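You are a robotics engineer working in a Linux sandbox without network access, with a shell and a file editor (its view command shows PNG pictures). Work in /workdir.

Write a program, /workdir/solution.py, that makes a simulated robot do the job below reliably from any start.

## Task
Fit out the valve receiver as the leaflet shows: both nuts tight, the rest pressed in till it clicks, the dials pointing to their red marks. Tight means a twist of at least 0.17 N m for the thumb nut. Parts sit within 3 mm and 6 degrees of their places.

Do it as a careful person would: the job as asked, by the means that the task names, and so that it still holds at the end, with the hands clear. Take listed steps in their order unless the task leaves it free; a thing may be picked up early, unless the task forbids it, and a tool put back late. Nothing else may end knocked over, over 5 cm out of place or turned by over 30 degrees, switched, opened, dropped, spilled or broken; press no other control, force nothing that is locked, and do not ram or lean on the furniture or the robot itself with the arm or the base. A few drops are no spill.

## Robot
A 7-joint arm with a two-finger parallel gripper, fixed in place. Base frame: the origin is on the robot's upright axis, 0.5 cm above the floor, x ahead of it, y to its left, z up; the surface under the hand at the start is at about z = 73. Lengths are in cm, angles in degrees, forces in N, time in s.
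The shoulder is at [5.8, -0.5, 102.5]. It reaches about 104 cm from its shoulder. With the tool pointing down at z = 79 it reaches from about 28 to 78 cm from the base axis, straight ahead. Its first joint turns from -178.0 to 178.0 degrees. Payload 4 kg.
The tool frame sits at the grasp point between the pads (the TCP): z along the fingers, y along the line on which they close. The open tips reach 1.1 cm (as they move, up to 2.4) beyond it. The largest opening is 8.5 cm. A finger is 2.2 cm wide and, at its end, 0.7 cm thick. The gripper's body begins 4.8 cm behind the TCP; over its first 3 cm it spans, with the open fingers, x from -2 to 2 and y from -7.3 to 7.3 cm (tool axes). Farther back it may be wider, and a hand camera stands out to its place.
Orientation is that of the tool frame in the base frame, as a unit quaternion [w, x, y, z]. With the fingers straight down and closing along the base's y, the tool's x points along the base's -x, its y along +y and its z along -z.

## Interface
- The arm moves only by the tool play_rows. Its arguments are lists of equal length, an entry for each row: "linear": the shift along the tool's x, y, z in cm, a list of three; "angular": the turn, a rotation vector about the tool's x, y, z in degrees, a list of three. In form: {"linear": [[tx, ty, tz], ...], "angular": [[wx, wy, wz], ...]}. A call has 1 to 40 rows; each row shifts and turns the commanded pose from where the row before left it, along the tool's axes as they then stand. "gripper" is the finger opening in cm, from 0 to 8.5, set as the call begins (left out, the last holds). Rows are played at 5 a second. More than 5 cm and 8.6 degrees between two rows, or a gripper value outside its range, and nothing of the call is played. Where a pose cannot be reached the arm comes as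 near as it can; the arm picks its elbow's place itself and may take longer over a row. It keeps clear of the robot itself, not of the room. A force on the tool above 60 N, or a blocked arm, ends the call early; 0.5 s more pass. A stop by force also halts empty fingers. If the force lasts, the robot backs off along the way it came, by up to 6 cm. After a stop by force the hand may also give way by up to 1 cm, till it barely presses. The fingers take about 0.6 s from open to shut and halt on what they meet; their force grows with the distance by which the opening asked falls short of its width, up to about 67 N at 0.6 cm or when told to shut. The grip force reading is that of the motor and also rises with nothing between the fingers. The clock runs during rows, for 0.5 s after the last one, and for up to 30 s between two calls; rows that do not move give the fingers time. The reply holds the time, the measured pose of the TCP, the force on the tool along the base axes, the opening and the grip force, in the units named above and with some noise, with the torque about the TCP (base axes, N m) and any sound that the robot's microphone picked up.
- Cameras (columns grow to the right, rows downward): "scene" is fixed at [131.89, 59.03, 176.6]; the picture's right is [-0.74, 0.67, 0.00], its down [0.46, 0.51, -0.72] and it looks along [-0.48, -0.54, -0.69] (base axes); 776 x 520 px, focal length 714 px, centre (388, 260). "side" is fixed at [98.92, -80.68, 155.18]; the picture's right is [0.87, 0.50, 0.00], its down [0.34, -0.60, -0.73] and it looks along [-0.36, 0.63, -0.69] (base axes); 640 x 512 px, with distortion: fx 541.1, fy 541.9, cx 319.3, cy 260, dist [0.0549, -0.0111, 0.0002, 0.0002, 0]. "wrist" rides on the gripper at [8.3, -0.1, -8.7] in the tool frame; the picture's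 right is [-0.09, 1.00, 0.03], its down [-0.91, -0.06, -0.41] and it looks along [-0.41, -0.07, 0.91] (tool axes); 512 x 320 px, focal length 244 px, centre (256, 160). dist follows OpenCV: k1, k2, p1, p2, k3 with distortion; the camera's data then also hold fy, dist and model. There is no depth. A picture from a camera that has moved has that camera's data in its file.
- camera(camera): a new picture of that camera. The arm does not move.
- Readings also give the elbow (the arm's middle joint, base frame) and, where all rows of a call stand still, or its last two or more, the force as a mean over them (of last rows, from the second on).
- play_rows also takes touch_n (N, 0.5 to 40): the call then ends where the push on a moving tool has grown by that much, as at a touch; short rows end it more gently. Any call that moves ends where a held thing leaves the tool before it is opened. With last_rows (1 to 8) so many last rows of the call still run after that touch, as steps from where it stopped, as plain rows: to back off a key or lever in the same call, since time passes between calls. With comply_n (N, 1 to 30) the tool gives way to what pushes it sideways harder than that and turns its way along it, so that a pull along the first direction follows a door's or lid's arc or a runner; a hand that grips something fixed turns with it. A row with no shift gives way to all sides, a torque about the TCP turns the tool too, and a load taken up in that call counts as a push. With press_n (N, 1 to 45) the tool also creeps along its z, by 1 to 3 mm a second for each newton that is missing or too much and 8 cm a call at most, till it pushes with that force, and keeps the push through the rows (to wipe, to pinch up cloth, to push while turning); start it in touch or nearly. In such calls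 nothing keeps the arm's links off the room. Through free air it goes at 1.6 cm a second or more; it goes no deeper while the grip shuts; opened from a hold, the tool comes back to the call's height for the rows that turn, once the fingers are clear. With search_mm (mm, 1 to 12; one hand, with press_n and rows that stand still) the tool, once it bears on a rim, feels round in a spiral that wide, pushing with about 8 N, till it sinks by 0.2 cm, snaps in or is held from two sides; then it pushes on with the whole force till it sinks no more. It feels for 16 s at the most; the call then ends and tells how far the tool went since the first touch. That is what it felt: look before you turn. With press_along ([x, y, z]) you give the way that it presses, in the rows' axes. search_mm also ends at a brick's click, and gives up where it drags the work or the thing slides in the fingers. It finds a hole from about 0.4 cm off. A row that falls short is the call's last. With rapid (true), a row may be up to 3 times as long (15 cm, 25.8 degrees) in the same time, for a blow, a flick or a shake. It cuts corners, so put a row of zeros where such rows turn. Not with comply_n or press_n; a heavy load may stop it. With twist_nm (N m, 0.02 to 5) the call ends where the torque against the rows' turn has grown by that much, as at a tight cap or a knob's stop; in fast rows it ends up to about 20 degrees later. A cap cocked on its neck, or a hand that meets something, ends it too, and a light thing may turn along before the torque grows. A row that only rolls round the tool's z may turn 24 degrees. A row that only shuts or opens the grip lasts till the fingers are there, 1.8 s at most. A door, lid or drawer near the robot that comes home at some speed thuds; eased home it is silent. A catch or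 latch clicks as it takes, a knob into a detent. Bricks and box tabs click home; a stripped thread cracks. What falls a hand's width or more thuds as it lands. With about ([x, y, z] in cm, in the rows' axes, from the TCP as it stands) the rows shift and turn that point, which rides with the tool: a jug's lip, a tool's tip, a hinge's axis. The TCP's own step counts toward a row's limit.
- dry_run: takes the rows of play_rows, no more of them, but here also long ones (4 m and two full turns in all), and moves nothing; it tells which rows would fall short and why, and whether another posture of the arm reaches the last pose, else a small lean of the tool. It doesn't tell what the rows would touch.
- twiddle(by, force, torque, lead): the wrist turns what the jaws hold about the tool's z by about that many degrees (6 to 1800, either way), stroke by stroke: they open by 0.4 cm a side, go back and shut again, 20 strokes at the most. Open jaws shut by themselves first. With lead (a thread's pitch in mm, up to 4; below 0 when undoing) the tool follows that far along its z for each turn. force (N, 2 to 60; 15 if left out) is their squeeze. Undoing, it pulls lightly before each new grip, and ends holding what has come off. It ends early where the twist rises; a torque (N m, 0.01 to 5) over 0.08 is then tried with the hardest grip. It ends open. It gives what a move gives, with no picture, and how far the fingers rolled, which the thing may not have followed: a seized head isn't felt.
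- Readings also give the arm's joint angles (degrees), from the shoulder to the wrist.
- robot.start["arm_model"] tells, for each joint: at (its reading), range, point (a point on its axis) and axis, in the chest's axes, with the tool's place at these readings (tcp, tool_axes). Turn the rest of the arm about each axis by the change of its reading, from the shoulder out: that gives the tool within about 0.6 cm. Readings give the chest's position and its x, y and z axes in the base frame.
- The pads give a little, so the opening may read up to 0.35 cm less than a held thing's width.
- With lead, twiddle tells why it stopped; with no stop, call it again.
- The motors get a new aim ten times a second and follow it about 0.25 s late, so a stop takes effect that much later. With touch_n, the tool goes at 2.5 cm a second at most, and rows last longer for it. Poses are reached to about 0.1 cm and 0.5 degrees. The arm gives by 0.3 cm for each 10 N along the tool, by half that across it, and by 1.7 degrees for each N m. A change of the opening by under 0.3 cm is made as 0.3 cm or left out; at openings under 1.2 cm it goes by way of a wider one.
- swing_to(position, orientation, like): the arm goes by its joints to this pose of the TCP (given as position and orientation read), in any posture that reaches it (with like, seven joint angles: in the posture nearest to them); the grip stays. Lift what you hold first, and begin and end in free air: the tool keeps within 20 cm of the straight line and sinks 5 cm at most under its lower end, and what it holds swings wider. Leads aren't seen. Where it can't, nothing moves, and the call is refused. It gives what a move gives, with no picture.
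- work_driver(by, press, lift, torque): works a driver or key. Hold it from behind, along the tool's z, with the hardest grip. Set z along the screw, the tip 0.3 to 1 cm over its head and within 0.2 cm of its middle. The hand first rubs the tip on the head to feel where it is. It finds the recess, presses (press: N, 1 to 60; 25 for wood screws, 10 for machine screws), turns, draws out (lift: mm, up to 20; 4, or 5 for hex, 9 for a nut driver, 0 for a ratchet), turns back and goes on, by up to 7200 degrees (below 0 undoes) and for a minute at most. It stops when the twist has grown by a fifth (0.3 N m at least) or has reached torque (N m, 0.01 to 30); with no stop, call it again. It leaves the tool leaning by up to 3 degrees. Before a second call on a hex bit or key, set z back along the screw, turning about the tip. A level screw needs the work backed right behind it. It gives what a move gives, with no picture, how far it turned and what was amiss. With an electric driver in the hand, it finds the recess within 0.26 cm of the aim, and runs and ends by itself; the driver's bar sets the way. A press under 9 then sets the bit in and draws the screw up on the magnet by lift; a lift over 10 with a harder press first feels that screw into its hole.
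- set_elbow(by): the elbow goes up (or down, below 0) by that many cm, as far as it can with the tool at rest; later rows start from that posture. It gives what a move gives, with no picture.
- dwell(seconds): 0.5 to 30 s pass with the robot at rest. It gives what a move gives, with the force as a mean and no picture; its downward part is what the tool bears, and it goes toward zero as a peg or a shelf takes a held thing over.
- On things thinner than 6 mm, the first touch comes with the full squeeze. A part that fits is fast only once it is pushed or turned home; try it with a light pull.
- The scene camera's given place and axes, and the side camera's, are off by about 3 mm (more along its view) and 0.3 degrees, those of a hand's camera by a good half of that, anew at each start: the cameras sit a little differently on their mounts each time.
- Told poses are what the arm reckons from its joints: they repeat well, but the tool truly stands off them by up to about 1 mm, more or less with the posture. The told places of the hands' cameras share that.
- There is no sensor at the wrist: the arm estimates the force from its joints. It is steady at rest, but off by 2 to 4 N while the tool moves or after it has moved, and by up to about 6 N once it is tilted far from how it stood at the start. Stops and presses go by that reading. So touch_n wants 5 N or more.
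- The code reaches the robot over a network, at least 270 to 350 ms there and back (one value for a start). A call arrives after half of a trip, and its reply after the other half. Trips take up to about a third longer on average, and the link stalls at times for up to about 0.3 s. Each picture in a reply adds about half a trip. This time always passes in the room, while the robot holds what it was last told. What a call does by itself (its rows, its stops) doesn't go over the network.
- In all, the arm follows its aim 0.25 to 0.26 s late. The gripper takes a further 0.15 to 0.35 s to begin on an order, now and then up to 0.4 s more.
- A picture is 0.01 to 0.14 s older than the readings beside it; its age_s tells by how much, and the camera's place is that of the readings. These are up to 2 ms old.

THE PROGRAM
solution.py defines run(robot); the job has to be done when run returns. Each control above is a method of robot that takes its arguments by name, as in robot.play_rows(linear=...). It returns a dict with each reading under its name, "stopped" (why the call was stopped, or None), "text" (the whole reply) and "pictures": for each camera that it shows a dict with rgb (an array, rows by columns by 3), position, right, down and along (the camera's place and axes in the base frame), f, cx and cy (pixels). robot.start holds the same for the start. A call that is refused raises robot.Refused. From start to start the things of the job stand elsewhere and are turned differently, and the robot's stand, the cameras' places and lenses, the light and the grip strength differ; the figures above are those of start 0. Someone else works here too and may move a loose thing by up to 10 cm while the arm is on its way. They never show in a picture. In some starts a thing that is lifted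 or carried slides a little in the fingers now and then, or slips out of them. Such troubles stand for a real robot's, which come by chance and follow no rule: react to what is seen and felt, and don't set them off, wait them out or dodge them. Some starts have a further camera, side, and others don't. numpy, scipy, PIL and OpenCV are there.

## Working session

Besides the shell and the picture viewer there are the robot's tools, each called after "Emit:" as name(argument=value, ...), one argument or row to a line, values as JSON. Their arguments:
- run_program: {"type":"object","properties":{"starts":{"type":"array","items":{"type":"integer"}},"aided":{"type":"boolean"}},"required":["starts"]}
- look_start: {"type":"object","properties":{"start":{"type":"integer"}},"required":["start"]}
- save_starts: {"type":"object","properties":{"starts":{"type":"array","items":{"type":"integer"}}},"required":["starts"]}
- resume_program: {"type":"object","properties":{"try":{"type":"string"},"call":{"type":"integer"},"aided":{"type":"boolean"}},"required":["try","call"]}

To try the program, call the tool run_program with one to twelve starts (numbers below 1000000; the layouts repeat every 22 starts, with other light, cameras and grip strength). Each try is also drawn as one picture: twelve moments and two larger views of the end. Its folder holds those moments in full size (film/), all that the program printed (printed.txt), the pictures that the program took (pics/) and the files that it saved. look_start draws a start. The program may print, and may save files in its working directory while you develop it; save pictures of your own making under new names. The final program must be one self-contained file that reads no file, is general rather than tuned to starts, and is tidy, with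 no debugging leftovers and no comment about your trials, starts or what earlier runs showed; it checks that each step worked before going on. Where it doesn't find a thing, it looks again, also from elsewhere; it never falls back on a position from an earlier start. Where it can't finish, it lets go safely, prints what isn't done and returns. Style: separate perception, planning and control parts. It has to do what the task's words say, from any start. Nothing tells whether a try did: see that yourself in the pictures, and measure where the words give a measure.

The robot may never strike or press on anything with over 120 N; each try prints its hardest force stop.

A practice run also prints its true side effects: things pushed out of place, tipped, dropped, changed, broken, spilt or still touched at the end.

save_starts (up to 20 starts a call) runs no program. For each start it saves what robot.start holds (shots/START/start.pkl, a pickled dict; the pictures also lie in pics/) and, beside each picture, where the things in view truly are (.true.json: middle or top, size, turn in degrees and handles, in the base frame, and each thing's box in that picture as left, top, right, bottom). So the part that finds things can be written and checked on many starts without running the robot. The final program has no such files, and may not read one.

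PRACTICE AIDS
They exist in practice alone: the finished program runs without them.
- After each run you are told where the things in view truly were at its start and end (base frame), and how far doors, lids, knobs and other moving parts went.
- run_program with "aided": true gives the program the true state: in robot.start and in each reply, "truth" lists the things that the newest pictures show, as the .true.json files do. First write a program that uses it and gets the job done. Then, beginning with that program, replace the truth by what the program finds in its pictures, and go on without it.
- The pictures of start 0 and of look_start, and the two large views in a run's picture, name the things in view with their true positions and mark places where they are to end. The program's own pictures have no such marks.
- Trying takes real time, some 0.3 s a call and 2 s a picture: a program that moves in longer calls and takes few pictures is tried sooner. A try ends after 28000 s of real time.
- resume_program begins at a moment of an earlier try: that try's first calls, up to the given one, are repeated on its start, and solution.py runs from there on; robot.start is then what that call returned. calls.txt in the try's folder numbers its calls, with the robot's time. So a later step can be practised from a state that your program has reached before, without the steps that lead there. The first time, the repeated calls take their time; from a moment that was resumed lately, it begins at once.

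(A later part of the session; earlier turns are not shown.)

```bash
cd /workdir && cat src/40_perception.py
```

```text
# ======================================================================================
# Perception: the things on the bench
# ======================================================================================

NOMINAL_TABLE = 73.0
GONE, FOUND, CLEAR = 0.15, 0.35, 0.6


@dataclass(eq=False)
class Part:
    kind: Kind
    shape: Shape
    seat: tuple
    pose: Pose = None
    quality: float = 0.0
    last_seen: np.ndarray = None
    seated: bool = False
    clicked: bool = False
    done: bool = False
    effort: int = 0
    trouble: str = "it is not fast in its place"
    tried: list = field(default_factory=list)    # tool poses at which it has been handled without getting it seated

    @property
    def middle(self):
        return self.pose(self.shape.middle)

    @property
    def depth(self):
        return self.kind.depth * self.shape.scale


def level_grid(centre, half, step):
    ticks = [np.arange(-h, h + step / 2, step) for h in np.broadcast_to(half, 2)]
    x, y = np.meshgrid(*ticks, indexing="ij")
    return np.dstack([x, y, 0 * x]) + centre


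def vote_map(views, material, grid, known=(), within=None):
    """The vote for a material, from -1 to 1, at each point of a grid. Near views count most, known bodies not at all."""
    total, count = 0.0, 0.0
    for view in views:
        cells = view.cells(view.project(grid))
        weight = view.uncovered(known, within)[cells] * unit(view.camera.t - grid)[..., 2] ** 4
        total = total + view.vote(material)[cells] / 100 * weight
        count = count + weight
    return (total - 0.02) / (count + 0.02)


def peaks(values, grid, radius):
    """The strengths and grid points of blobs of about this radius."""
    cells = radius / norm((grid[0, 1] - grid[0, 0])[:2])
    blobs = cv2.GaussianBlur(values, (0, 0), 0.5 * cells) - 0.8 * cv2.GaussianBlur(values, (0, 0), 1.5 * cells)
    tops = (blobs >= cv2.dilate(blobs, np.ones((2 * int(cells) + 1,) * 2))) & (blobs > 0.04)
    return list(zip(blobs[tops], grid[tops]))


def strongest(finds, apart, count):
    """The points of the strongest finds, no two closer on the table than apart."""
    points = []
    for _, point in sorted(finds, key=lambda find: -find[0]):
        if len(points) < count and all(norm((point - other)[:2]) > apart for other in points):
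            points.append(point)
    return points


def spun(shape, middle, rest=np.eye(3), step=15):
    """Poses of a shape with its middle at a point, turned all the way round."""
    return [Pose(R @ rest, middle) @ Pose(t=-shape.middle) for R in turn(np.outer(np.arange(0, 360, step), Z))]


def spot_board(views):
    """The board's rough pose (either way round) from its colour, or None."""
    grid = level_grid((20, 0, NOMINAL_TABLE + 1.3), 95, 1.0)
    teal = (vote_map(views, "teal", grid) > 0).astype(np.uint8)
    teal = cv2.morphologyEx(teal, cv2.MORPH_OPEN, np.ones((3, 3)))
    groups = cv2.connectedComponents(cv2.dilate(teal, np.ones((35, 35))))[1] * teal
    if teal.sum() < 250:
        return None
    points = grid[groups == 1 + np.argmax(np.bincount(groups.ravel())[1:])]
    (x, y), (width, depth), angle = cv2.minAreaRect(points[:, :2].astype(np.float32))
    return Pose(turn(Z * (angle + 90 * (width < depth))), (x, y, grid[0, 0, 2]))


def quality(shape, pose, views, screens=()):
    """How well the views bear out a shape at a pose: about 1 for a clear find, about 0 for nothing."""
    total = weight = 0.0
    for view in views:
        tracing = Tracing(shape, pose, view, screens)
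        if len(tracing.points) > 5:
            colours = rough_scores(shape, pose.R[None], pose(shape.middle)[None], [view])[0, 0]
            total += tracing.share * (1.2 * tracing.evidence(pose) + 0.3 * colours + 0.4 * tracing.contrast(pose))
            weight += tracing.share
    return total / max(weight + 0.1, 1.0)


@dataclass
class Hold:
    """How a part sits in the hand: its pose and the pinch's middle in the tool frame."""
    pose: Pose
    contact: np.ndarray
    width: float
    cost: float
    expected: Pose = None


def squeezed(part, hold):
    """The pose in the hand into which the closing pads bring a part; None if they get no firm hold of it."""
    closing, scale = hold.pose.R[1], part.shape.scale
    gaps = [norm(hold.pose(pinch.point * scale) - hold.contact) for pinch in part.kind.pinches]
    lines = [(pinch, side * axis) for pinch, gap in zip(part.kind.pinches, gaps) if gap == min(gaps)
             for axis in pinch.axes or [unit(closing * [1, 1, 0])] for side in (1, -1)]
    pinch, axis = max(lines, key=lambda line: line[1] @ closing)
    if angle_between(axis, closing) > 25 or np.isinf(pinch.cost):
        return None
    pose = hold.pose.turned(turn_onto(hold.pose.R @ axis, Y), hold.contact)
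    return pose.shifted(-Y * pose(pinch.point * scale)[1])


def refit_hold(part, hold, view):
    """Measures how a part sits in the hand; returns the quality of the fit and whether the part has slid."""
    def fitted(start, slide, tip):
        along = unit(start.axis * [1, 0, 1] + Z * 1e-6)
        frame = Pose(np.c_[np.cross(Y, along), Y, along], hold.contact)
        doubt = [slide, 0.05, slide, 1.5, tip, 0.01 if part.kind.is_round else 1.5, 0.015]
        fit = fit_edges(part.shape, start, views, doubt, frame=frame)
        eye = views[0].camera.t
        as_seen = Pose(fit.pose.R, eye + (fit.pose.t - eye) / fit.growth)
        return quality(part.shape, as_seen, views) - 0.002 * angle_between(fit.pose.axis, hold.expected.axis), fit.pose

    views = [view.from_tool()]
    mark, hold.pose = fitted(hold.expected, 0.06, 3)
    sag = unit(-view.tool.R[2] * [1, 0, 1])
    others = [fitted(hold.expected.shifted(sag * slide), 0.08, 3) for slide in (0.4, 0.7, 1.0, 1.4)]
    if mark < CLEAR:
        others += [fitted(hold.expected.turned(turn(Y * tip), hold.contact), 0.08, 5) for tip in (-36, -24, -12, 12, 24, 36)]
    if max(mark, *(other_mark for other_mark, _ in others)) < FOUND:
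        others += [fitted(fit_roughly(part.shape, [hold.pose], views, [0.5, 0.05, 0.5], [spread, 25, spread])[1], 0.3, 8)
                   for spread in (2, 15)]
    other_mark, other = max(others, key=first)
    slid = other_mark > max(mark + 0.2, FOUND)
    change = hold.pose @ hold.expected.inverse; far = other @ hold.expected.inverse  #dbg
    log('hold q %.2f' % mark, change(hold.contact) - hold.contact, turn_vector(change.R), 'other %.2f' % other_mark, far(hold.contact) - hold.contact, turn_vector(far.R), 'SLID' * bool(slid))  #dbg
    if slid:
        mark, hold.pose, hold.expected = other_mark, other, other
    part.pose = view.tool @ hold.pose
    return mark, slid


def follow(shape, pose, views, near, tilt, screens):
    """Fits a large thing that may have been pushed a little, with the most care near a point."""
    def fitted(start, reaches):
        return fit_edges(shape, start, views, [0.2, 0.2, 0.1, tilt, tilt, 0.5], reaches, screens, Pose(t=near))

    fit = fitted(pose, (6, 5, 4, 3, 2, 1.5))
    if fit.support < 0.36:
        starts = [pose.shifted(level(angle) * 0.6) for angle in range(0, 360, 60)]
        starts += [pose.turned(turn(Z * angle), near) for angle in (-12, -8, -4, 4, 8, 12)]
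        other = max((fitted(start, (12, 9, 6, 4, 3, 2, 1.5)) for start in starts), key=lambda fit: fit.support)
        if other.support > fit.support + 0.03:
            return other
    return fit


class Bench:
    """Where everything on the table is."""

    def __init__(self):
        self.scale, self.table = 1.0, NOMINAL_TABLE
        self.board = self.cabinet = self.leaflet = None
        self.board_shape = self.holder_shape = self.cabinet_shape = self.table_outline = None
        self.leaflet_shape = Shape(leaflet_solids(), spacing=1.2)
        self.cloth = np.empty((0, 3))
        self.parts = []
        self.headroom = 28    # how high over the table there may be things that are not yet known

    def place(self, frame, seat):
        return frame @ Pose(turn(Z * seat[3]), np.array(seat[:3]) * self.scale)

    def holders(self, kind):
        """The poses in which a kind of part can stand in the holders on the board."""
        turns = range(0, 360, 90) if kind is HORN else [0]
        return [self.place(self.board, (*seat, angle)) for kinds, seat in HOLDERS if kind in kinds for angle in turns]

    def ground(self, points):
        """The height of the table or the board under each point."""
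        on_board = (np.abs(self.board.inverse(points))[..., :2] < self.board_shape.bounds[1, :2]).all(-1)
        return np.where(on_board, self.board.t[2], self.table)

    def safe_ground(self, points):
        return np.full(points.shape[:-1], self.table + self.headroom) if self.headroom else self.ground(points)

    def on_table(self, points):
        sides = ConvexHull(self.table_outline[:, :2]).equations
        return (points[..., :2] @ sides[:, :2].T + sides[:, 2] < 0).all(-1)

    def over_cabinet(self, points, margin=0.0):
        return (np.abs(self.cabinet.inverse(points))[..., :2] < self.cabinet_shape.bounds[1, :2] + margin).all(-1)

    def screens(self, but=None, near=None):
        """The bodies that may hide something (near a point) from a camera."""
        return [(self.cabinet_shape, self.cabinet), (self.leaflet_shape, self.leaflet)] + [
            (part.shape, part.pose) for part in self.parts if part.pose and part is not but
            and (near is None or 1.0 < norm(part.middle - near) < part.shape.radius + 6)]

    @property
    def lost(self):
        return [part for part in self.parts if not part.pose]

    def neighbours(self, part, gap):
        """The loose parts near a part, the nearest first."""
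        gaps = {other: norm(other.middle - part.middle) - other.shape.radius
                for other in self.parts if other is not part and other.pose and not other.seated}
        return sorted((other for other in gaps if gaps[other] < gap), key=gaps.get)

    def without(self, parts):
        bench = copy(self)
        bench.parts = [part for part in self.parts if part not in parts]
        return bench

    def obstacles(self, but=None):
        """Points on all that the arm has to keep clear of."""
        bodies = [(self.holder_shape, self.board)] + self.screens(but)
        cloth = [self.cloth + shift for shift in product((-0.4, 0.4), (-0.4, 0.4), [1])]
        return np.vstack([pose(shape.cloud) for shape, pose in bodies if pose] + cloth)

    def find_board(self, views):
        """Finds the board, and with it the table's height and the size of the whole kit."""
        rough = spot_board(views)
        if rough is None:
            return False
        best = None
        for scale, half_turn in product((0.93, 0.97, 1.01), (0, 180)):
            shape = Shape(board_solids(), scale, 0.9)
            pose = rough @ Pose(turn(Z * half_turn))
            for reaches in ((20, 14, 10, 7), (5, 3, 2, 1.5)):
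                fit = fit_edges(shape, pose, views, [3, 3, 1, 0.01, 0.01, 3, 0.03], reaches)
                pose, scale = fit.pose, scale * fit.growth
                shape = Shape(board_solids(), scale, 0.9)
            if best is None or fit.support > best[0]:
                best = fit.support, pose, scale
        support, self.board, scale = best
        self.set_scale(scale)
        return support > 0.25

    def set_scale(self, scale):
        self.scale, self.table = scale, self.board.t[2] - 0.8 * scale
        self.board_shape = Shape(board_solids(), self.scale, 0.5)
        self.holder_shape = Shape(board_solids()[1:], self.scale)
        self.cabinet_shape = Shape(cabinet_solids(), self.scale, 0.5)
        shapes = {kind: Shape(kind.solids, self.scale) for step in STEPS for kind, _ in step}
        self.parts = [Part(kind, shapes[kind], seat) for step in STEPS for kind, seat in step]

    def find_leaflet(self, views):
        """The leaflet stands along the board's edge."""
        beside = self.board @ Pose(t=(0, 13, self.table - self.board.t[2]))
        _, moved = fit_roughly(self.leaflet_shape, [beside], views, [3, 3, 0], [0, 0, 6])
        fits = [fit_edges(self.leaflet_shape, pose, views, [2, 2, 0.01, 0.01, 0.01, 3], (6, 4, 3, 2), frame=pose)
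                for pose in (beside, moved)]
        self.leaflet = max(fits, key=lambda fit: fit.support).pose

    def find_cloth(self, views):
        """Points that fill the space where all views show purple cloth."""
        plan = self.board(level_grid((0, 0, 0), (80, 40), 1.5)).reshape(-1, 3)
        plan = plan[vote_map(views, "purple", plan) > -0.2]
        points = np.vstack([plan + Z * height for height in np.arange(0, 12, 1.5)])
        self.cloth = points[vote_map(views, "purple", points) > 0.3] if len(plan) > 20 else points[:0]

    def find_cabinet(self, views):
        """Finds the black panel with the white sockets."""
        def fitted(pose):
            return fit_edges(shape, pose, seen, [1, 1, 1, 3, 3, 5], (6, 4, 3, 2, 1.5))

        shape = self.cabinet_shape
        grid = level_grid((*self.board.t[:2], self.board.t[2] + 5.4 * self.scale), 55, 1.5)
        black = vote_map(views, "black", grid, [(self.leaflet_shape, self.leaflet)], self.table_outline)
        for point in strongest(peaks(black, grid, 10), 8, 4) + [grid.mean((0, 1))]:
            seen = self.views_of(point, views, [])
            seeds = np.array_split(spun(shape, point + Z * shape.middle[2], step=10), 6)
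            best = max((fitted(fit_roughly(shape, group, seen, [3, 3, 0.3], [1, 1, 10])[1]) for group in seeds),
                       key=lambda fit: fit.support)
            best = max((fitted(self.place(best.pose, (slip, 0, 0, angle))) for slip in (-5.5, 0, 5.5) for angle in (0, 180)),
                       key=lambda fit: fit.support)
            fitted_parts = [(part.shape, self.place(best.pose, part.seat)) for part in self.parts if part.seated]
            log('cabinet q', quality(shape, best.pose, seen, fitted_parts))  #dbg
            if quality(shape, best.pose, seen, fitted_parts) > 0.85 - 0.015 * len(fitted_parts):
                self.move_cabinet(best.pose)
                return True
        return False

    def views_of(self, point, views, screens, count=3):
        """The nearest views that show a point well."""
        around = point + 1.2 * np.array([X, Y, -X, -Y])
        clear = [view for view in views if view.shows(around).all() and not any(
            shape.hides(pose.inverse(point[None] + Z), pose.inverse(view.camera.t))[0] for shape, pose in screens)]
        return sorted(clear, key=lambda view: norm(view.camera.t - point))[:count]

    def floor(self, points):
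        return np.where(self.over_cabinet(points), self.cabinet.t[2], self.ground(points))

    def oddness(self, part, pose):
        """A penalty for a pose in which the part would float, sink into the bench or stand on edge."""
        points = pose(part.shape.vertices)
        clearance = (points[:, 2] - (self.floor if self.over_cabinet(points).all() else self.ground)(points)).min()
        ups = [R[2] for R in turn(np.array([0 * Z, *part.kind.rests]))]
        if part.kind.period == 180:
            lean = min(angle_between(np.abs(pose.R[2]), np.abs(up)) for up in ups)
        else:
            lean = min(abs(angle_between(pose.axis, Z) - angle_between(up, Z)) for up in ups)
        return max(0.8 * (-0.3 - clearance), 0.3 * (clearance - 0.6), 0) + min((lean / 80) ** 2, 0.15)

    def resting(self, part, cue):
        """The ways in which a part may rest on level ground with one material's middle over the origin."""
        points, labels, names = part.shape.patches
        key = points[labels == names.index(cue)].mean(0)
        return [Pose(rest, -rest @ key - Z * ((part.shape.vertices - key) @ rest[2]).min())
                for rest in turn(np.array([0 * Z, *part.kind.rests]))], key

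    def fitted(self, part, pose, views, screens=(), reaches=(3, 2, 1.5), tilt=5):
        """The (quality, pose) of a part after its edges are fitted."""
        pose = fit_edges(part.shape, pose, views, [0.3] * 3 + [tilt, tilt, 5], reaches, screens,
                         Pose(t=pose(part.shape.middle))).pose
        return quality(part.shape, pose, views, screens) - self.oddness(part, pose), pose

    def sharpen(self, part, pose, views, screens):
        """The best (quality, pose) among a pose, tipped versions of it and those that look much the same.

        A pose in which the part stands or lies flat is taken if it is nearly as good.
        """
        def best_of(poses, tilt=5):
            return max((self.fitted(part, pose, views, screens, (4, 3, 2, 1.5, 1.2), tilt) for pose in poses), key=first)

        body = part.shape.solids[0].bounds.mean(0)
        _, pose = best_of([pose] + [pose.turned(turn(level(a) * 14), pose(body)) for a in (0, 120, 240)])
        twins = [pose @ Pose().turned(turn(vector), body) for vector in part.kind.twins]
        if len(twins) > 3:
            twins.sort(key=lambda twin: -quality(part.shape, twin, views))
        mark, pose = best_of([pose] + twins[:3])
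        up = max((pose.R @ axis for axis in ([Z, Y, -Y] if part.kind.period == 180 else [Z])), key=lambda axis: axis[2])
        if angle_between(up, Z) < 25:
            flat_mark, flat = best_of([pose.turned(turn_onto(up, Z), pose(body))], 0.01)
            if flat_mark > mark - 0.05:
                return max(mark, flat_mark), flat
        return mark, pose

    def tumbled(self, part, middle, views, screens):
        """The best (quality, pose) of a part near a point, however it is turned."""
        seeds = [Pose(R, middle) @ Pose(t=-part.shape.middle) for R in Rotation.random(1200, 0).as_matrix()]
        poses = [fit_roughly(part.shape, group, views, [0.15 * part.shape.radius] * 3, [12] * 3)[1]
                 for group in np.array_split(seeds, 60)]
        finds = sorted((self.fitted(part, pose, views, screens) for pose in poses), key=first)
        return max((self.sharpen(part, pose, views, screens) for _, pose in finds[-4:]), key=first)

    def candidates(self, part, views, cue, point):
        """The (quality, pose, views) of a part for each way in which it may rest at a point."""
        seen = self.views_of(point, views, self.screens(part, point))
        for rest in self.resting(part, cue)[0] if seen else []:
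            seeds = [Pose(R, (*point[:2], self.floor(point))) @ rest for R in turn(np.outer(range(0, 360, 10), Z))]
            score, pose = fit_roughly(part.shape, seeds, seen, np.array([0.2, 0.2, 0.1]) * part.shape.radius,
                                      [7, 7, 15], give_up=0.05)
            if score > 0.2:
                yield *self.fitted(part, pose, seen), seen

    def in_holders(self, part, views, centre, radius):
        """The (quality, pose, views) of a part for each holder near a point in which it may stand."""
        for pose in self.holders(part.kind):
            middle = pose(part.shape.middle)
            if norm((middle - centre)[:2]) < radius and (seen := self.views_of(middle, views, self.screens(part, middle))):
                yield *self.fitted(part, pose, seen), seen

    def is_free(self, part, pose):
        """Whether a part could be at a pose without being inside something else."""
        points = pose(part.shape.skin(0.5)[0])
        return not any(shape.holds(placed.inverse(points), margin).mean() > 0.3 for shape, placed, margin in [
            (self.holder_shape, self.board, 0.15), *[(*body, 0.3) for body in self.screens(part)]])

    def places(self, part, cue, views, grid, count):
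        """Where over a grid of points, on the table or on the cabinet, one of the part's materials shows."""
        x, y, _ = np.moveaxis(self.leaflet.inverse(grid), -1, 0)
        on_cabinet = grid[0, 0, 2] > self.table + 3
        open_table = (self.over_cabinet(grid) == on_cabinet) & ((np.abs(x) > 21) | (y < 0.5)) & (
            cv2.blur(vote_map(views, "purple", grid + Z), (5, 5)) < -0.2)
        rests, key = self.resting(part, cue)
        known = self.screens()[int(on_cabinet):] + [(self.holder_shape, self.board)] * (cue in ("amber", "brass", "yellow"))
        finds = []
        for height in {round(rest(key)[2] + 0.5 + extra) for rest, extra in [(rests[0], 1), *product(rests, [0])]}:
            votes = np.maximum(vote_map(views, cue, grid + Z * height, known, self.table_outline), -0.2) + 0.2
            finds += peaks(votes * open_table, grid + Z * height, min(0.55 * part.shape.radius, 2.2))
        return strongest(finds, 1.5, count)

    def find_parts(self, parts, views, centre, half, on_cabinet=False):
        """Looks for these parts round a point, the large ones first and the clearest finds first."""
        height = self.cabinet.t[2] - 0.4 if on_cabinet else self.table + 0.4
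        grid = Pose(self.board.R, (*centre[:2], height))(level_grid((0, 0, 0), half, 0.5))
        for part in parts:
            part.pose, part.quality = None, 0.0
        tried = {}
        for size, needed in ((3.5, CLEAR), (2.5, CLEAR), (0, CLEAR), (2.5, FOUND), (0, FOUND)):
            wanted = [part for part in parts if part.pose is None and part.shape.radius > size * self.scale]
            finds = []
            for kind, part in {part.kind: part for part in wanted}.items():
                finds += [(kind, *find) for find in self.in_holders(part, views, centre, norm(np.ones(2) * half))]
                for cue in kind.cues:
                    for point in self.places(part, cue, views, grid, 4 if needed == CLEAR else 12):
                        if (kind, cue, *point) not in tried:
                            tried[kind, cue, *point] = list(self.candidates(part, views, cue, point))
                        finds += [(kind, *find) for find in tried[kind, cue, *point]]
            for kind, mark, pose, seen in sorted(finds, key=lambda find: -find[1]):
                part = next((part for part in wanted if part.kind is kind and part.pose is None), None)
                if part and mark > needed - 0.15 and self.is_free(part, pose):
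                    mark, pose = self.sharpen(part, pose, seen, self.screens(part, pose(part.shape.middle)))
                    if mark > needed:
                        part.pose, part.quality = pose, mark

    def find_table(self, views):
        """The outline of the wood round the board."""
        grid = Pose(self.board.R, (*self.board.t[:2], self.table))(level_grid((0, 0, 0), (70, 45), 1.0))
        wood = sum(np.pad(view.table / 50 - 1, 1)[view.cells(view.project(grid))] * view.shows(grid) for view in views)
        beside_board = (np.abs(self.board.inverse(grid))[..., :2] < self.board_shape.bounds[1, :2] + 5).all(-1)
        areas = cv2.connectedComponents(cv2.morphologyEx(((wood > 0) | beside_board).astype(np.uint8),
                                                         cv2.MORPH_OPEN, np.ones((3, 3))))[1]
        inside = grid[areas == areas[70, 45]]
        self.table_outline = inside[ConvexHull(inside[:, :2]).vertices]

    def find_fixtures(self, views):
        """Finds all but the parts."""
        if not self.find_board(views):
            return False
        self.find_table(views)
        self.find_leaflet(views)
        self.find_cloth(views)
        if not self.find_cabinet(views):
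            return False
        self.headroom = 14
        return True

    def refit(self, part, views):
        """Finds a part anew in close views of the place where it was, and its neighbours with it."""
        part.last_seen = middle = part.middle
        board = follow(self.board_shape, self.board, views, middle, 0.001, self.screens())
        if board.support > 0.2:
            self.board, self.table = board.pose, board.pose.t[2] - 0.8 * self.scale
        for other in self.neighbours(part, 6):
            screens = self.screens(other, other.middle)
            if len(self.views_of(other.middle, views, screens)) > 1:
                other.last_seen = other.middle
                other.quality, pose = self.sharpen(other, other.pose, views, screens)
                log('neighbour', other.kind.name, '%.2f' % other.quality)  #dbg
                other.pose = pose if other.quality > GONE else None
        mark, pose = self.sharpen(part, part.pose, views, self.screens(part, middle))
        self.find_parts([part], views, middle, 4 if mark > CLEAR else 14, self.over_cabinet(middle))
        log('refit %.2f search %.2f' % (mark, part.quality), 'board z %.2f support %.2f' % (self.board.t[2], board.support))  #dbg
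        if mark > max(part.quality, FOUND):
            part.pose, part.quality = pose, mark
        if part.quality < 0.9:
            mark, pose = self.tumbled(part, part.middle if part.pose else middle, views, self.screens(part, middle))
            log('tumbled %.2f' % mark)  #dbg
            if mark > max(part.quality + 0.03, FOUND) and self.is_free(part, pose):
                part.pose, part.quality = pose, mark
        self.find_parts([other for other in self.lost if other is not part], views, middle, 12)
        if part.pose and part.kind in VALVES:
            holder = min(self.holders(part.kind), key=lambda holder: norm(part.pose.t - holder.t))
            standing = norm(part.pose.t - holder.t) < 0.5 and part.pose.axis[2] > 0.98
            upright = Pose(turn_onto(Z, part.pose.axis) @ holder.R, part.pose.t)
            part.pose = upright if standing else fit_roll(part.shape, part.pose, views)

    def confirm(self, part, view):
        """Corrects a part's pose by a last view from the hand over it; False if it is no longer there."""
        screens = self.screens(part, part.middle)
        part.pose = fit_edges(part.shape, part.pose, [view], [0.1, 0.1, 0.02, 0.3, 0.3, 0.5, 0.015],
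                              screens=screens, frame=Pose(t=part.middle)).pose
        return quality(part.shape, part.pose, [view], screens) > GONE

    def refit_cabinet(self, views, near):
        """Measures the cabinet anew, with the most care near a point; False if the views show that it is not there."""
        screens = [(part.shape, part.pose) for part in self.parts if part.pose and self.over_cabinet(part.middle, 3)]
        if max(Tracing(self.cabinet_shape, self.cabinet, view, screens).share for view in views) < 0.25:
            log('cabinet unseen')  #dbg
            return True
        fit = follow(self.cabinet_shape, self.cabinet, views, near, 0.2, screens)
        change = fit.pose @ self.cabinet.inverse  #dbg
        log('cabinet', change(near) - near, turn_vector(change.R), 'support %.2f' % fit.support)  #dbg
        if fit.support > 0.2:
            self.move_cabinet(fit.pose)
        return fit.support > 0.2

    def seat(self, part):
        return self.place(self.cabinet, part.seat)

    def misfit(self, part):
        """A part's pose relative to its seat."""
        return self.seat(part).inverse @ part.pose

    def is_in_seat(self, part):
        misfit = self.misfit(part)
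        return norm(misfit.t[:2]) < 0.3 and abs(misfit.t[2]) < 0.75 * part.depth and angle_between(misfit.axis, Z) < 10

    def move_cabinet(self, pose):
        self.cabinet = pose
        for part in self.parts:
            if part.seated:
                part.pose = self.place(pose, part.seat)
```

```bash
cd /workdir && cat src/50_space.py src/58_groping.py
```

```text
# ======================================================================================
# Planning: the arm's postures and the room that it has
# ======================================================================================

UPPER_ARM, FOREARM, HAND_LENGTH, FULL_STRETCH = 42.07, 31.44, 30.95, 72.8
JOINT_AXES = np.array([Z, Y, -Z, Y, -Z, Y, -Z])
EASY_JOINTS = np.array([[-150, -60, -150, 26, -145, -100, -145], [150, 100, 150, 130, 145, 100, 145]])
UTMOST_JOINTS = np.array([[-170, -90, -170, 12, -171, -114, -171], [170, 120, 170, 141, 171, 114, 171]])


class Arm:
    """The arm's kinematics, with the elbow kept up."""

    def __init__(self, start):
        self.shoulder = np.array(start["chest position"]) + 6 * X

    def postures(self, tools):
        """The joint angles for each tool pose, for both ways of turning the wrist."""
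        wrist = (tools.t - tools.axis * HAND_LENGTH - self.shoulder).reshape(-1, 3)
        bend = np.arccos(np.clip((dot(wrist, wrist) - UPPER_ARM ** 2 - FOREARM ** 2) / (2 * UPPER_ARM * FOREARM), -1, 1))
        pan = np.arctan2(wrist[:, 1], wrist[:, 0])
        stoop = np.arctan2(norm(wrist[:, :2]), wrist[:, 2]) - np.arctan2(np.sin(bend), UPPER_ARM / FOREARM + np.cos(bend))
        M = Rotation.from_euler("ZY", np.c_[pan, stoop + bend]).as_matrix().swapaxes(1, 2) @ (tools.R * [-1, -1, 1])
        joints = np.degrees(np.c_[pan, stoop, 0 * pan, bend, np.arctan2(-M[:, 1, 2], M[:, 0, 2]),
                                  np.arccos(np.clip(M[:, 2, 2], -1, 1)), np.arctan2(-M[:, 2, 1], -M[:, 2, 0])])
        return np.array([joints, wrap(joints * [1, 1, 1, 1, 1, -1, 1] + [0, 0, 0, 0, 180, 0, 180])])

    def chain(self, joints):
        """The elbows, wrists and tool poses for rows of joint angles."""
        turns = [turn(np.outer(angles, axis)) for angles, axis in zip(joints.T, JOINT_AXES)]
        upper = turns[0] @ turns[1]
        fore = upper @ turns[2] @ turns[3]
        hand = fore @ turns[4] @ turns[5] @ turns[6] * [-1, -1, 1]
        elbows = self.shoulder + UPPER_ARM * upper[..., 2]
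        wrists = elbows + FOREARM * fore[..., 2]
        return elbows, wrists, Poses(hand, wrists + HAND_LENGTH * hand[..., 2])

    def spine(self, joints):
        """Points along the middle of the links, for rows of joint angles."""
        elbows, wrists, tools = self.chain(joints)
        knots = [0.7 * self.shoulder + 0.3 * elbows, elbows, wrists, tools.t - 18 * tools.axis]
        return np.concatenate([np.linspace(a, b, 9, axis=1) for a, b in zip(knots, knots[1:])], 1)

    def raised(self, tool, height):
        """A pose straight above another, drawn in as far as the arm's length demands."""
        wrist = tool.t - tool.axis * HAND_LENGTH - self.shoulder
        stretch = max(FULL_STRETCH, norm(wrist))
        excess = max(norm(wrist[:2]) - np.sqrt(max(stretch ** 2 - (wrist[2] + height) ** 2, 0)), 0)
        return tool.shifted(Z * height - unit(wrist * [1, 1, 0]) * excess)


def strain(joints):
    """The cost of postures near the joints' limits or with a straight wrist; infinite past the limits."""
    excess = np.maximum((joints[..., None, :] - EASY_JOINTS) / (UTMOST_JOINTS - EASY_JOINTS), 0).max(-2)
    cost = (excess ** 2).sum(-1) + np.maximum(1 - np.abs(joints[..., 5]) / 20, 0)
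    return np.where(excess.max(-1) > 1, np.inf, cost)


def lattice(blocks, spacing):
    """Points over the outside of a body made of boxes."""
    points = np.vstack([list(product(*(np.linspace(low, high, int(np.ceil((high - low) / spacing)) + 1)
                                       for low, high in block.T))) for block in blocks])
    return points[~((points[:, None] > blocks[:, 0] + 0.01) & (points[:, None] < blocks[:, 1] - 0.01)).all(2).any(1)]


@cache
def hand_points(opening):
    """Points close together on the pads, and farther apart on the rest of the hand."""
    fingers = finger_blocks(opening)
    return lattice(fingers[[0, 1, 4, 5]], 0.56), lattice(np.vstack([fingers[[2, 3, 6, 7]], body_blocks(opening)]), 1.4)


class Relief:
    """A map of the heights of all that stands round a point."""

    def __init__(self, ground, points, centre, half, cell):
        self.corner, self.cell, self.widened = centre[:2] - half, cell, {}
        self.heights = np.float32(ground(level_grid(centre, half, cell)))
        points = points[(np.abs(points - centre)[:, :2] < half - 1).all(1)]
        np.maximum.at(self.heights, self.cells(points), np.float32(points[:, 2]))

    def cells(self, points):
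        return tuple(np.clip((points[..., k] - self.corner[k]) / self.cell + 0.5, 0, len(self.heights) - 1).astype(int)
                     for k in (0, 1))

    def gaps(self, points, margin):
        """For each set of points, how far it could sink if everything were wider by the margin."""
        if margin not in self.widened:
            reach = norm(level_grid((0, 0, 0), int(margin / self.cell), 1)) * self.cell <= margin
            self.widened[margin] = cv2.dilate(self.heights, reach.astype(np.uint8))
        return (points[..., 2] - self.widened[margin][self.cells(points)]).min(-1)


class Room:
    """The free space over the bench, with one part (the one being handled) left out."""

    def __init__(self, arm, bench, but=None):
        self.arm, self.ground, self.points = arm, bench.safe_ground, bench.obstacles(but)
        self.relief = Relief(self.ground, self.points, arm.shoulder, 110, 0.4)
        self.swing_floor = bench.table + (12 if bench.lost else 7)
        self.close_ups = {}

    def close_up(self, point):
        """A finer relief round a point."""
        key = tuple(np.round(point[:2]))
        if key not in self.close_ups:
            self.close_ups[key] = Relief(self.ground, self.points, point, 13, 0.1)
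        return self.close_ups[key]

    def arm_gaps(self, joints):
        return self.relief.gaps(self.arm.spine(joints), 4.0) - 4.6

    def hand_gaps(self, tools, opening, margin, load=np.empty((0, 3))):
        pads, body = hand_points(round(opening, 1))
        return self.relief.gaps(tools(np.vstack([pads[::5], body, load])), margin)

    def swing_is_clear(self, start, end, opening, load):
        joints = np.linspace(start, end, int(np.abs(end - start) @ [3, 3, 2, 2, 1, 1, 0.5] / 4) + 2)
        tools = self.arm.chain(joints)[2]
        arm_gaps = self.arm_gaps(joints)
        return (tools(np.vstack([*hand_points(round(opening)), load]))[..., 2].min() > self.swing_floor
                and self.hand_gaps(tools, opening, 2.1, load).min() > 2.2
                and arm_gaps.min() >= min(2.0, *arm_gaps[[0, -1]]))

    def route(self, tool, joints, goal, wrist_way, opening, load):
        """How to get to a goal: a pose to rise to, and the posture to swing to before coming down; or None."""
        way = np.abs(self.arm.postures(tool)[:, 0] - joints).sum(1).argmin()
        for rise, fall in sorted(product((0, 3, 6, 9, 13, 18, 26, 36), repeat=2), key=sum):
            above = self.arm.raised(tool, rise)
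            start = joints + wrap(self.arm.postures(above) - self.arm.postures(tool))[way, 0]
            end, arrival = (self.arm.postures(self.arm.raised(goal, height))[wrist_way, 0] for height in (fall, 0))
            if np.isfinite(strain(end)) and np.abs(end - arrival).max() < 70 and self.swing_is_clear(start, end, opening, load):
                return above, end
        return None

    def swing_legs(self, start, end):
        """The postures at which to break a swing so that the tool keeps near a straight line in each leg."""
        path = self.arm.chain(np.linspace(start, end, 11))[2].t
        if norm(path - np.linspace(path[0], path[-1], 11)).max() < 14 and path[:, 2].min() > path[[0, -1], 2].min() - 3:
            return [end]
        return self.swing_legs(start, (start + end) / 2) + self.swing_legs((start + end) / 2, end)

    def viewpoint(self, mount, point, distance, joints, others, side):
        """A tool pose and wrist way for looking at a point from near one side, but not as the other views do; or None."""
        sides = np.array([Z] + [turn(level(a) * tilt) @ Z for tilt in (15, 30, 45, 58) for a in range(0, 360, 30)])
        sides, ups, ranges = map(np.array, zip(*product(sides, map(level, range(0, 360, 30)), (1, 1.2, 1.5, 2))))
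        right = unit(np.cross(ups, sides))
        R = np.stack([right, np.cross(right, sides), -sides], 2) @ mount.R.T
        tools = Poses(R, point + sides * ranges[:, None] * distance - R @ mount.t)
        postures = self.arm.postures(tools)
        costs = strain(postures) + np.abs(postures - joints).max(-1) / 120 + 2 * ranges + (8 - 6 * side[2]) * (1 - sides @ side)
        costs += 4 * (self.relief.gaps(point + sides[:, None] * np.arange(2.0, 25)[:, None], 0.6) < 0)
        for view in others:
            costs += 4 * np.maximum(1 - angle_between(sides, view.camera.t - point) / 50, 0)
        for way, index in zip(*np.unravel_index(np.argsort(costs, None)[:np.isfinite(costs).sum()], costs.shape)):
            if (all(self.hand_gaps(tools[[index]], opening, 1.7)[0] > 1.5 for opening in (8.5, 1.5))
                    and self.arm_gaps(postures[way, [index]])[0] > 1):
                return tools[index], way
        return None


class Groping:
    """Chooses where to try next for holes that a part has missed.

    A spot is a shift along the camera's line of sight, one across it, and a turn as the way that it moves the pins.
    """
    SPOTS = np.moveaxis(np.mgrid[-20:21, -10:11, -5:6], 0, -1) * 0.025

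    def __init__(self, likeliest, spread):
        self.chances = (1 + ((self.SPOTS - likeliest) / spread) ** 2 / 3).prod(-1) ** -2

    def missed(self, spot):
        self.chances *= 1 - 0.97 * np.exp(-(norm(self.SPOTS - spot) / 0.085) ** 6)

    def next_spot(self):
        return self.SPOTS.reshape(-1, 3)[gaussian_filter(self.chances, 1.3).argmax()]
```

```bash
cd /workdir && cat src/55_transfers.py
```

```text
# ======================================================================================
# Planning: how to hold a part so that it can be both taken and put in its place
# ======================================================================================

# By how much the fingers may open beyond a part's width, with the room wanted round them and the cost.
CLEARANCES = [(0.45, 0.0, 1.5), (0.9, 0.15, 0.5), (1.8, 0.35, 0.0)]
# How far the finger tips reach past the middle of a pinch, and how far to its side the pads stand.
PAD_PLACES = np.array([(1.3, 0), (0.9, 0), *product((0.6, 0.35, 0.1), (0, -0.4, 0.4, -0.75, 0.75)), (-0.15, 0)])
RELAY_COST = 1.0
HOVER = 3.0


class Grips:
    """Ways to hold a part: tool poses in its frame, and the pinches' middles in the tool frame."""

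    def __init__(self, tools, contacts, widths, waisted, costs, period):
        self.tools, self.contacts, self.widths, self.costs = tools, contacts, widths, costs
        self.waisted = waisted    # whether the part is wider elsewhere than between the pads
        self.twins = [Pose(turn(Z * angle)) for angle in range(0, 360, period or 15)]

    @classmethod
    def along(cls, part, lines, down, leans, period):
        """Grips that close along lines (pinch, axis, cost), with the tool leaning about each."""
        columns = []
        depths, sides = PAD_PLACES.T
        for pinch, axis, cost in lines:
            point = pinch.point * part.shape.scale
            offsets = part.shape.cloud - point
            along = offsets @ axis
            near = along[dot(offsets, offsets) - along ** 2 < 1.1]
            width, middle = round(np.ptp(near) + 0.05, 1), (near.min() + near.max()) / 2
            if width > 8.0:
                continue
            wider = offsets[np.abs(along - middle) > width / 2 + 0.04][::3]
            contacts = np.c_[sides, 0 * sides, tip_reach(width) - depths]
            costs = cost + 0.7 * (1.3 - depths) ** 2 + 0.5 * np.abs(sides)
            for ahead in turn(np.outer(leans, axis)) @ unit(down - axis * (axis @ down)):
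                R = np.c_[np.cross(axis, ahead), axis, ahead]
                x, _, z = (wider @ R).T[..., None]
                good = ~((np.abs(x + sides) < 1.1) & (z < depths) & (z > depths - 3.75)).any(0)
                good &= bool(pinch.axes) | (depths + 0.55 * abs(ahead[2]) > 0.3)
                columns.append([np.asarray(column)[good] for column in (
                    [R] * len(good), point + axis * middle - contacts @ R.T, contacts, [width] * len(good),
                    [len(wider) > 0] * len(good), costs)])
        R, t, *others = map(np.concatenate, zip(*columns))
        return cls(Poses(R, t), *others, period)

    @classmethod
    def firm(cls, part, roll, camera):
        """The grips in which a part stays as it is. Those in which it hides its foot from the camera cost more."""
        fan = [level(roll + angle) for angle in range(0, part.kind.period or 15, 15)]
        lines = [(pinch, axis, pinch.cost)
                 for pinch in part.kind.pinches if np.isfinite(pinch.cost) for axis in pinch.axes or fan]
        leans = [0] + [side * a for a in (12, 24, 35, 45, 55, 65, 78, 90, 105, 120, 140, 180) for side in (1, -1)]
        grips = cls.along(part, lines, -Z, leans, part.kind.period)
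        eyes = grips.tools(camera[None])[:, 0]
        if part.kind in VALVES:
            grips.costs += 0.6 * np.clip((55 - angle_between(eyes, Z)) / 20, 0, 1)
        if part.kind is HORN:
            grips.costs += 1.5 * part.shape.hides(np.tile(-1.2 * X, (len(eyes), 1)), eyes) * (eyes[:, 2] > 4)
        return grips

    @classmethod
    def makeshift(cls, part):
        """Grips from any side, for getting a part out of an awkward place; it may turn in them."""
        lines = []
        for pinch, angle, tilt in product(part.kind.pinches, range(0, 360, 15), (0, -14, 14, -28, 28)):
            axis = unit(level(angle) + Z * np.tan(np.radians(tilt))) @ part.pose.R
            skew = np.arccos(min(np.abs(np.array(pinch.axes) @ axis).max() if pinch.axes else norm(axis[:2]), 1))
            if skew < 0.3 or part.kind is not HORN:
                lines.append((pinch, axis, 1 + 1.5 * skew + min(pinch.cost, 1.5)))
        return cls.along(part, lines, -part.pose.R[2], (0, -14, 14, -28, 28, -45, 45, -60, 60), 360)

    @classmethod
    def present(cls, part, hold):
        """The one grip in which a part is being held."""
        return cls(Poses.of([hold.pose.inverse]), hold.contact[None], np.array([round(hold.width, 1)]),
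                   np.zeros(1, bool), np.zeros(1), part.kind.period)


def way_out(tool):
    """The way up that slides the pads along themselves."""
    return unit(Z - tool.R[:, 1] * tool.R[2, 1])


def roll_of(part, hold):
    """The heading, in a part's own frame, of the line across it that is to be level while it lies."""
    if hold:
        return heading(hold.pose.R[1])
    return heading(np.cross(part.pose.R[2], Z)) if abs(part.pose.axis[2]) < 0.9 else 0


@dataclass
class Stance:
    """Where the hand takes or leaves a part, and how far it may open there."""
    cost: float
    part: Pose = None
    hold: Hold = None
    wrist_way: int = 0
    opening: float = 0.0
    direct: bool = True

    def __bool__(self):
        return bool(np.isfinite(self.cost))

    @property
    def tool(self):
        return self.part @ self.hold.pose.inverse


class Site:
    """A place of a part, and what each of the wanted grips costs there."""

    def __init__(self, room, part, pose, grips, lean_cost, wanted=True):
        self.room, self.pose, self.grips = room, pose, grips
        self.tools = Poses.of([pose @ twin @ grips.tools for twin in grips.twins])
        self.widths = np.tile(grips.widths, len(grips.twins))
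        self.around = room.close_up(pose(part.shape.middle))
        self.itself = Relief(lambda grid: 0 * grid[..., 2], pose(part.shape.cloud), pose(part.shape.middle), 9, 0.1)
        leans, tilts = angle_between(self.tools.axis, -Z), self.tools.R[:, 2, 1]
        possible = np.resize(wanted, len(leans)) & (leans < 92) & (np.abs(tilts) < 0.6)
        self.all_costs = np.where(possible, lean_cost * (leans / 45) ** 2 + 6 * tilts ** 2, np.inf)
        for tool in part.tried:
            self.all_costs += 2 * np.exp(-3 * ((self.tools.R - tool.R) ** 2).sum((1, 2)) - norm(self.tools.t - tool.t) / 2)
        self.ways, self.openings = np.zeros(len(leans), int), np.zeros(len(leans))
        for more_costs in (self.posture_costs, self.pad_costs, self.body_costs):
            chosen = np.flatnonzero(np.isfinite(self.all_costs))
            for width in set(self.widths[chosen]):
                group = chosen[self.widths[chosen] == width]
                for batch in np.array_split(group, len(group) // 500 + 1):
                    self.all_costs[batch] += more_costs(batch, width)
        self.costs = self.all_costs.reshape(len(grips.twins), -1).min(0)

    def posture_costs(self, batch, _):
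        low, high = (self.room.arm.postures(self.tools[batch].shifted(Z * height)) for height in (0, HOVER))
        costs = np.where(np.abs(high - low).max(-1) < 40, np.maximum(strain(low), strain(high)), np.inf)
        self.ways[batch] = costs.argmin(0)
        return np.where(self.room.arm_gaps(low[0]) > 0.5, costs.min(0), np.inf)

    def pad_costs(self, batch, width):
        tools, costs = self.tools[batch], np.full(len(batch), np.inf)
        gaps = self.around.gaps(tools(hand_points(width)[0]), 0.0)
        under = self.itself.gaps(tools(hand_points(round(width + 0.6, 1))[0]), 0.1) < 0
        fitting = np.flatnonzero((gaps > 0.08) & ~(under & self.grips.waisted[batch % len(self.grips.costs)]))
        for extra, margin, cost in CLEARANCES:
            opening = min(round(width + extra, 2), 8.5)
            fitting = fitting[self.around.gaps(tools[fitting](hand_points(opening)[0]), margin) > 0.08]
            costs[fitting], self.openings[batch[fitting]] = cost, opening
        return costs + 2 * np.maximum(0.3 - gaps, 0)

    def body_costs(self, batch, width):
        points = self.tools[batch](hand_points(min(round(width + 0.9, 1), 8.5))[1])
        gaps = np.minimum(self.room.relief.gaps(points, 0.4), self.itself.gaps(points, 0.1))
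        cramped = self.room.relief.gaps(points, 1.0) < 0.7
        self.openings[batch[cramped]] = np.minimum(self.openings[batch[cramped]], width + 0.9)
        return np.where(gaps > 0.2, 0.8 * cramped, np.inf)

    def stance(self, index, cost):
        grips = self.grips
        twin, grip = divmod(index, len(grips.costs))
        hold = Hold(grips.tools[grip].inverse, grips.contacts[grip], grips.widths[grip], grips.costs[grip])
        return Stance(cost, self.pose @ grips.twins[twin], hold, self.ways[index], self.openings[index])

    def best(self, other_costs=0.0):
        """The stance for the grip that costs least, together with what it costs elsewhere."""
        costs = self.grips.costs + self.costs + other_costs
        grip = costs.argmin()
        return self.stance(self.all_costs[grip::len(costs)].argmin() * len(costs) + grip, costs[grip])


class Planner:
    """Plans the way of one part to its seat: straight there, or by a place where it is laid down and taken anew."""

    def __init__(self, arm, camera, bench, part, hold=None):
        self.bench, self.part, self.seat = bench, part, bench.seat(part)
        self.room = Room(arm, bench, part)
        self.hold, self.roll = hold, roll_of(part, hold)
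        self.firm = Grips.firm(part, self.roll, camera)
        self.lean_cost = 4 if part.kind is NUT else 1
        self.goal = self.site(self.seat, self.firm, self.lean_cost)

    def site(self, pose, grips, lean_cost=0.5, wanted=True):
        return Site(self.room, self.part, pose, grips, lean_cost, wanted)

    def free_spots(self, count):
        """Level places in easy reach with much room round them."""
        bench, shoulder = self.bench, self.room.arm.shoulder
        grid = bench.board(level_grid((0, -6, 0), (42, 18), 1.0)).reshape(-1, 3)
        grid[:, 2] = bench.ground(grid)
        size = self.part.shape.radius + 1
        rings = grid[:, None] + circle(size, 12)
        even = (np.ptp(bench.ground(rings), axis=1) < 0.1) & bench.on_table(grid[:, None] + circle(size + 6, 12)).all(1)
        scores = sum(self.room.relief.gaps(grid[:, None], size + margin) > -height
                     for margin, height in ((0, 0.1), (1.5, 0.1), (3, 1), (5, 2), (8, 4), (12, 8)))
        scores = np.where(even & (self.room.relief.gaps(grid[:, None], size - 0.5) > -0.1), scores, -np.inf)
        scores = scores - np.abs(norm((grid - shoulder)[:, :2]) - 52) / 5
        return strongest([find for find in zip(scores, grid) if np.isfinite(find[0])], 8, count)

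    @cached_property
    def relays(self):
        """Poses in which the part may be laid down, each with the cost of getting it from there to its seat."""
        part, kind = self.part, self.part.kind
        rests = [turn(kind.rests[0]) @ turn(Z * -self.roll * kind.is_round)]
        if kind in (TRANSFORMER, NUT, DIAL):
            rests = [np.eye(3)] + (rests if part.pose.axis[2] < -0.5 else [])
        poses = self.laid_out(rests) + (self.bench.holders(kind) if kind is HORN else [])
        wanted = self.firm.costs + self.goal.costs < self.goal.best().cost + 6
        return sorted(((self.site(pose, self.firm, wanted=wanted).best(self.goal.costs).cost, pose) for pose in poses), key=first)

    def laid_out(self, rests):
        """Poses at free places in which the part is turned as in these rests, with any heading."""
        shape = self.part.shape
        poses = [Pose(R @ rest, spot) @ Pose(t=-shape.middle) for spot in self.free_spots(4) for rest in rests
                 for R in turn(np.outer(range(0, 360, 30), Z))]
        return [pose.shifted(Z * (pose(shape.middle)[2] - pose(shape.vertices)[:, 2].min())) for pose in poses]

    def by_relay(self, relays, grips, costs_so_far, to_beat):
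        """The best site for laying the part down and the cost of going on from there, if it beats a cost."""
        best = None
        for onward, pose in relays:
            if onward + (grips.costs + costs_so_far).min() / 2 + 0.3 >= to_beat:
                break
            site = self.site(pose, grips, wanted=np.isfinite(costs_so_far))
            cost = onward + site.best(costs_so_far).cost / 2
            if cost < to_beat:
                best, to_beat = site, cost
        return best, to_beat

    def taking(self, aside=False):
        """The stance for taking the part, to its seat or only aside."""
        source = self.site(self.part.pose, self.firm)
        best = Stance(np.inf) if aside else source.best(self.goal.costs)
        for makeshift in (False, True):
            if best.cost < 4 + 1.5 * makeshift:
                break
            if makeshift:
                source = self.site(self.part.pose, Grips.makeshift(self.part))
            relay, cost = self.by_relay(self.relays, source.grips, source.costs, best.cost - RELAY_COST)
            if relay:
                best = source.best(relay.costs)
                best.cost, best.direct = cost + RELAY_COST, False
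                best.note = ('makeshift' if makeshift else 'relay')  #dbg
        if not best:
            best = source.best()
            best.direct = False
            best.note = 'anyhow'  #dbg
        return best

    def seating(self, taken):
        """The stance for putting the part into its seat as it is held, unless it had better be taken anew."""
        def best(hold):
            return self.site(self.seat, Grips.present(self.part, hold), self.lean_cost).best(self.hold.cost)

        stance, change = best(self.hold), self.hold.pose @ taken.hold.pose.inverse
        if not taken.direct:
            return stance if stance.cost < 4 else Stance(np.inf)
        as_planned = norm(change(self.hold.contact) - self.hold.contact) < 0.4 and norm(turn_vector(change.R)) < 6
        return best(taken.hold) if as_planned and not stance else stance

    def laying_down(self, anyhow):
        """The stance for laying the held part down: well for taking it again, or just as it hangs."""
        relays = [(0, pose) for pose in self.laid_out([self.part.pose.R])] if anyhow else self.relays
        for drop in (0, 0.3, 0.8, 2) if anyhow else (0, 0.3):
            raised = [(cost, pose.shifted(Z * drop)) for cost, pose in relays]
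            if site := self.by_relay(raised, Grips.present(self.part, self.hold), np.zeros(1), np.inf)[0]:
                return site.best()
        return Stance(np.inf)

    def raking(self):
        """How the shut fingers can push the part to a better place: their pose, the wrist way and the shift; or None."""
        part, options = self.part, []
        body = part.pose(part.shape.skin(0.3)[0])
        scene = Relief(self.room.ground, np.vstack([self.room.points, part.pose(part.shape.cloud)]), part.middle, 16, 0.1)
        for way, length in product(map(level, range(0, 360, 20)), (1.5, 3, 6, 9)):
            end, path = part.middle + way * length, body + way * np.arange(0.5, length + 0.1, 0.5)[:, None, None]
            if self.room.close_up(part.middle).gaps(path, 0.0).min() > -0.4 and self.bench.on_table(end + way * 6):
                ease = min(self.site(part.pose.shifted(way * length), self.firm).best().cost, 8)
                options.append((ease + max(norm((end - self.room.arm.shoulder)[:2]) - 65, 0) / 2 - length / 10, way * length))
        return next(filter(None, (self.push(body, scene, shift) for _, shift in sorted(options, key=first))), None)

    def push(self, body, scene, shift):
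        """The pose and wrist way from which the shut fingers can give the part a shift, and their own shift; or None."""
        room, middle, way, (pads, rest) = self.room, self.part.middle, unit(shift), hand_points(0)
        R = np.array([turn(level(side) * lean) @ turn(Z * roll) @ turn(Y * 180) for lean in (0, 20, 35, 50, 62, 72)
                      for side in range(0, 360 if lean else 1, 20) for roll in range(0, 360, 30)])
        tips, height = Poses(R, np.zeros((len(R), 3)))(pads), np.ptp(body[:, 2])
        low = tips[..., 2] - tips[..., 2].min(1, keepdims=True) < 0.6 * height
        noses = (tips * low[..., None]).sum(1) / low.sum(1, keepdims=True)
        behind = np.where(low, (tips - noses[:, None]) @ way, 0).max(1) + ((middle - body) @ way).max() + 0.5
        places = middle - noses - np.outer(behind, way)
        places[:, 2] = body[:, 2].min() - tips[..., 2].min(1)
        lifts = np.maximum(0.25 - scene.gaps(tips + places[:, None], 0.1), 0.25)
        start, halfway, end = (Poses(R, places + np.outer(lifts, Z) + (shift + way / 2) * share) for share in (0, 0.5, 1))
        before, after = room.arm.postures(start), room.arm.postures(end)
        clear = (lifts < 0.6 * height) & (room.arm_gaps(before[0]) > 0.5) & (np.abs(after - before).max(-1) < 60)
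        for tools in (start, halfway, end):
            clear &= (room.close_up(middle).gaps(tools(pads), 0.0) > 0.1) & (room.relief.gaps(tools(rest), 0.4) > 0.3)
        costs = np.where(clear, np.maximum(strain(before), strain(after)) + 2 * lifts + R[:, 2, 2], np.inf)
        wrist_way, index = np.unravel_index(costs.argmin(), costs.shape)
        return (start[index], wrist_way, shift + way / 2) if np.isfinite(costs.min()) else None

    def stroke(self):
        """The stance at which the longest easy stroke for turning a seated nut begins, and its angle."""
        site, twins = self.goal, len(self.firm.twins)
        costs = site.all_costs.reshape(twins, -1)
        joints = self.room.arm.postures(site.tools)[site.ways, np.arange(len(site.ways))].reshape(twins, -1, 7)
        smooth = np.abs(joints - np.roll(joints, 1, 0)).max(-1) < 35
        best, worst = (np.inf, 0, 0), costs
        for steps in range(1, 12):
            worst = np.where(np.roll(smooth, steps - 1, 0), np.maximum(worst, np.roll(costs, steps, 0)), np.inf)
            total = worst / 3 + self.firm.costs + 5 * np.abs(self.firm.contacts[:, 0]) + 14 / steps
            best = min(best, (total.min(), total.argmin(), steps))
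        cost, index, steps = best
        return site.stance(index, cost), 15 * steps
```

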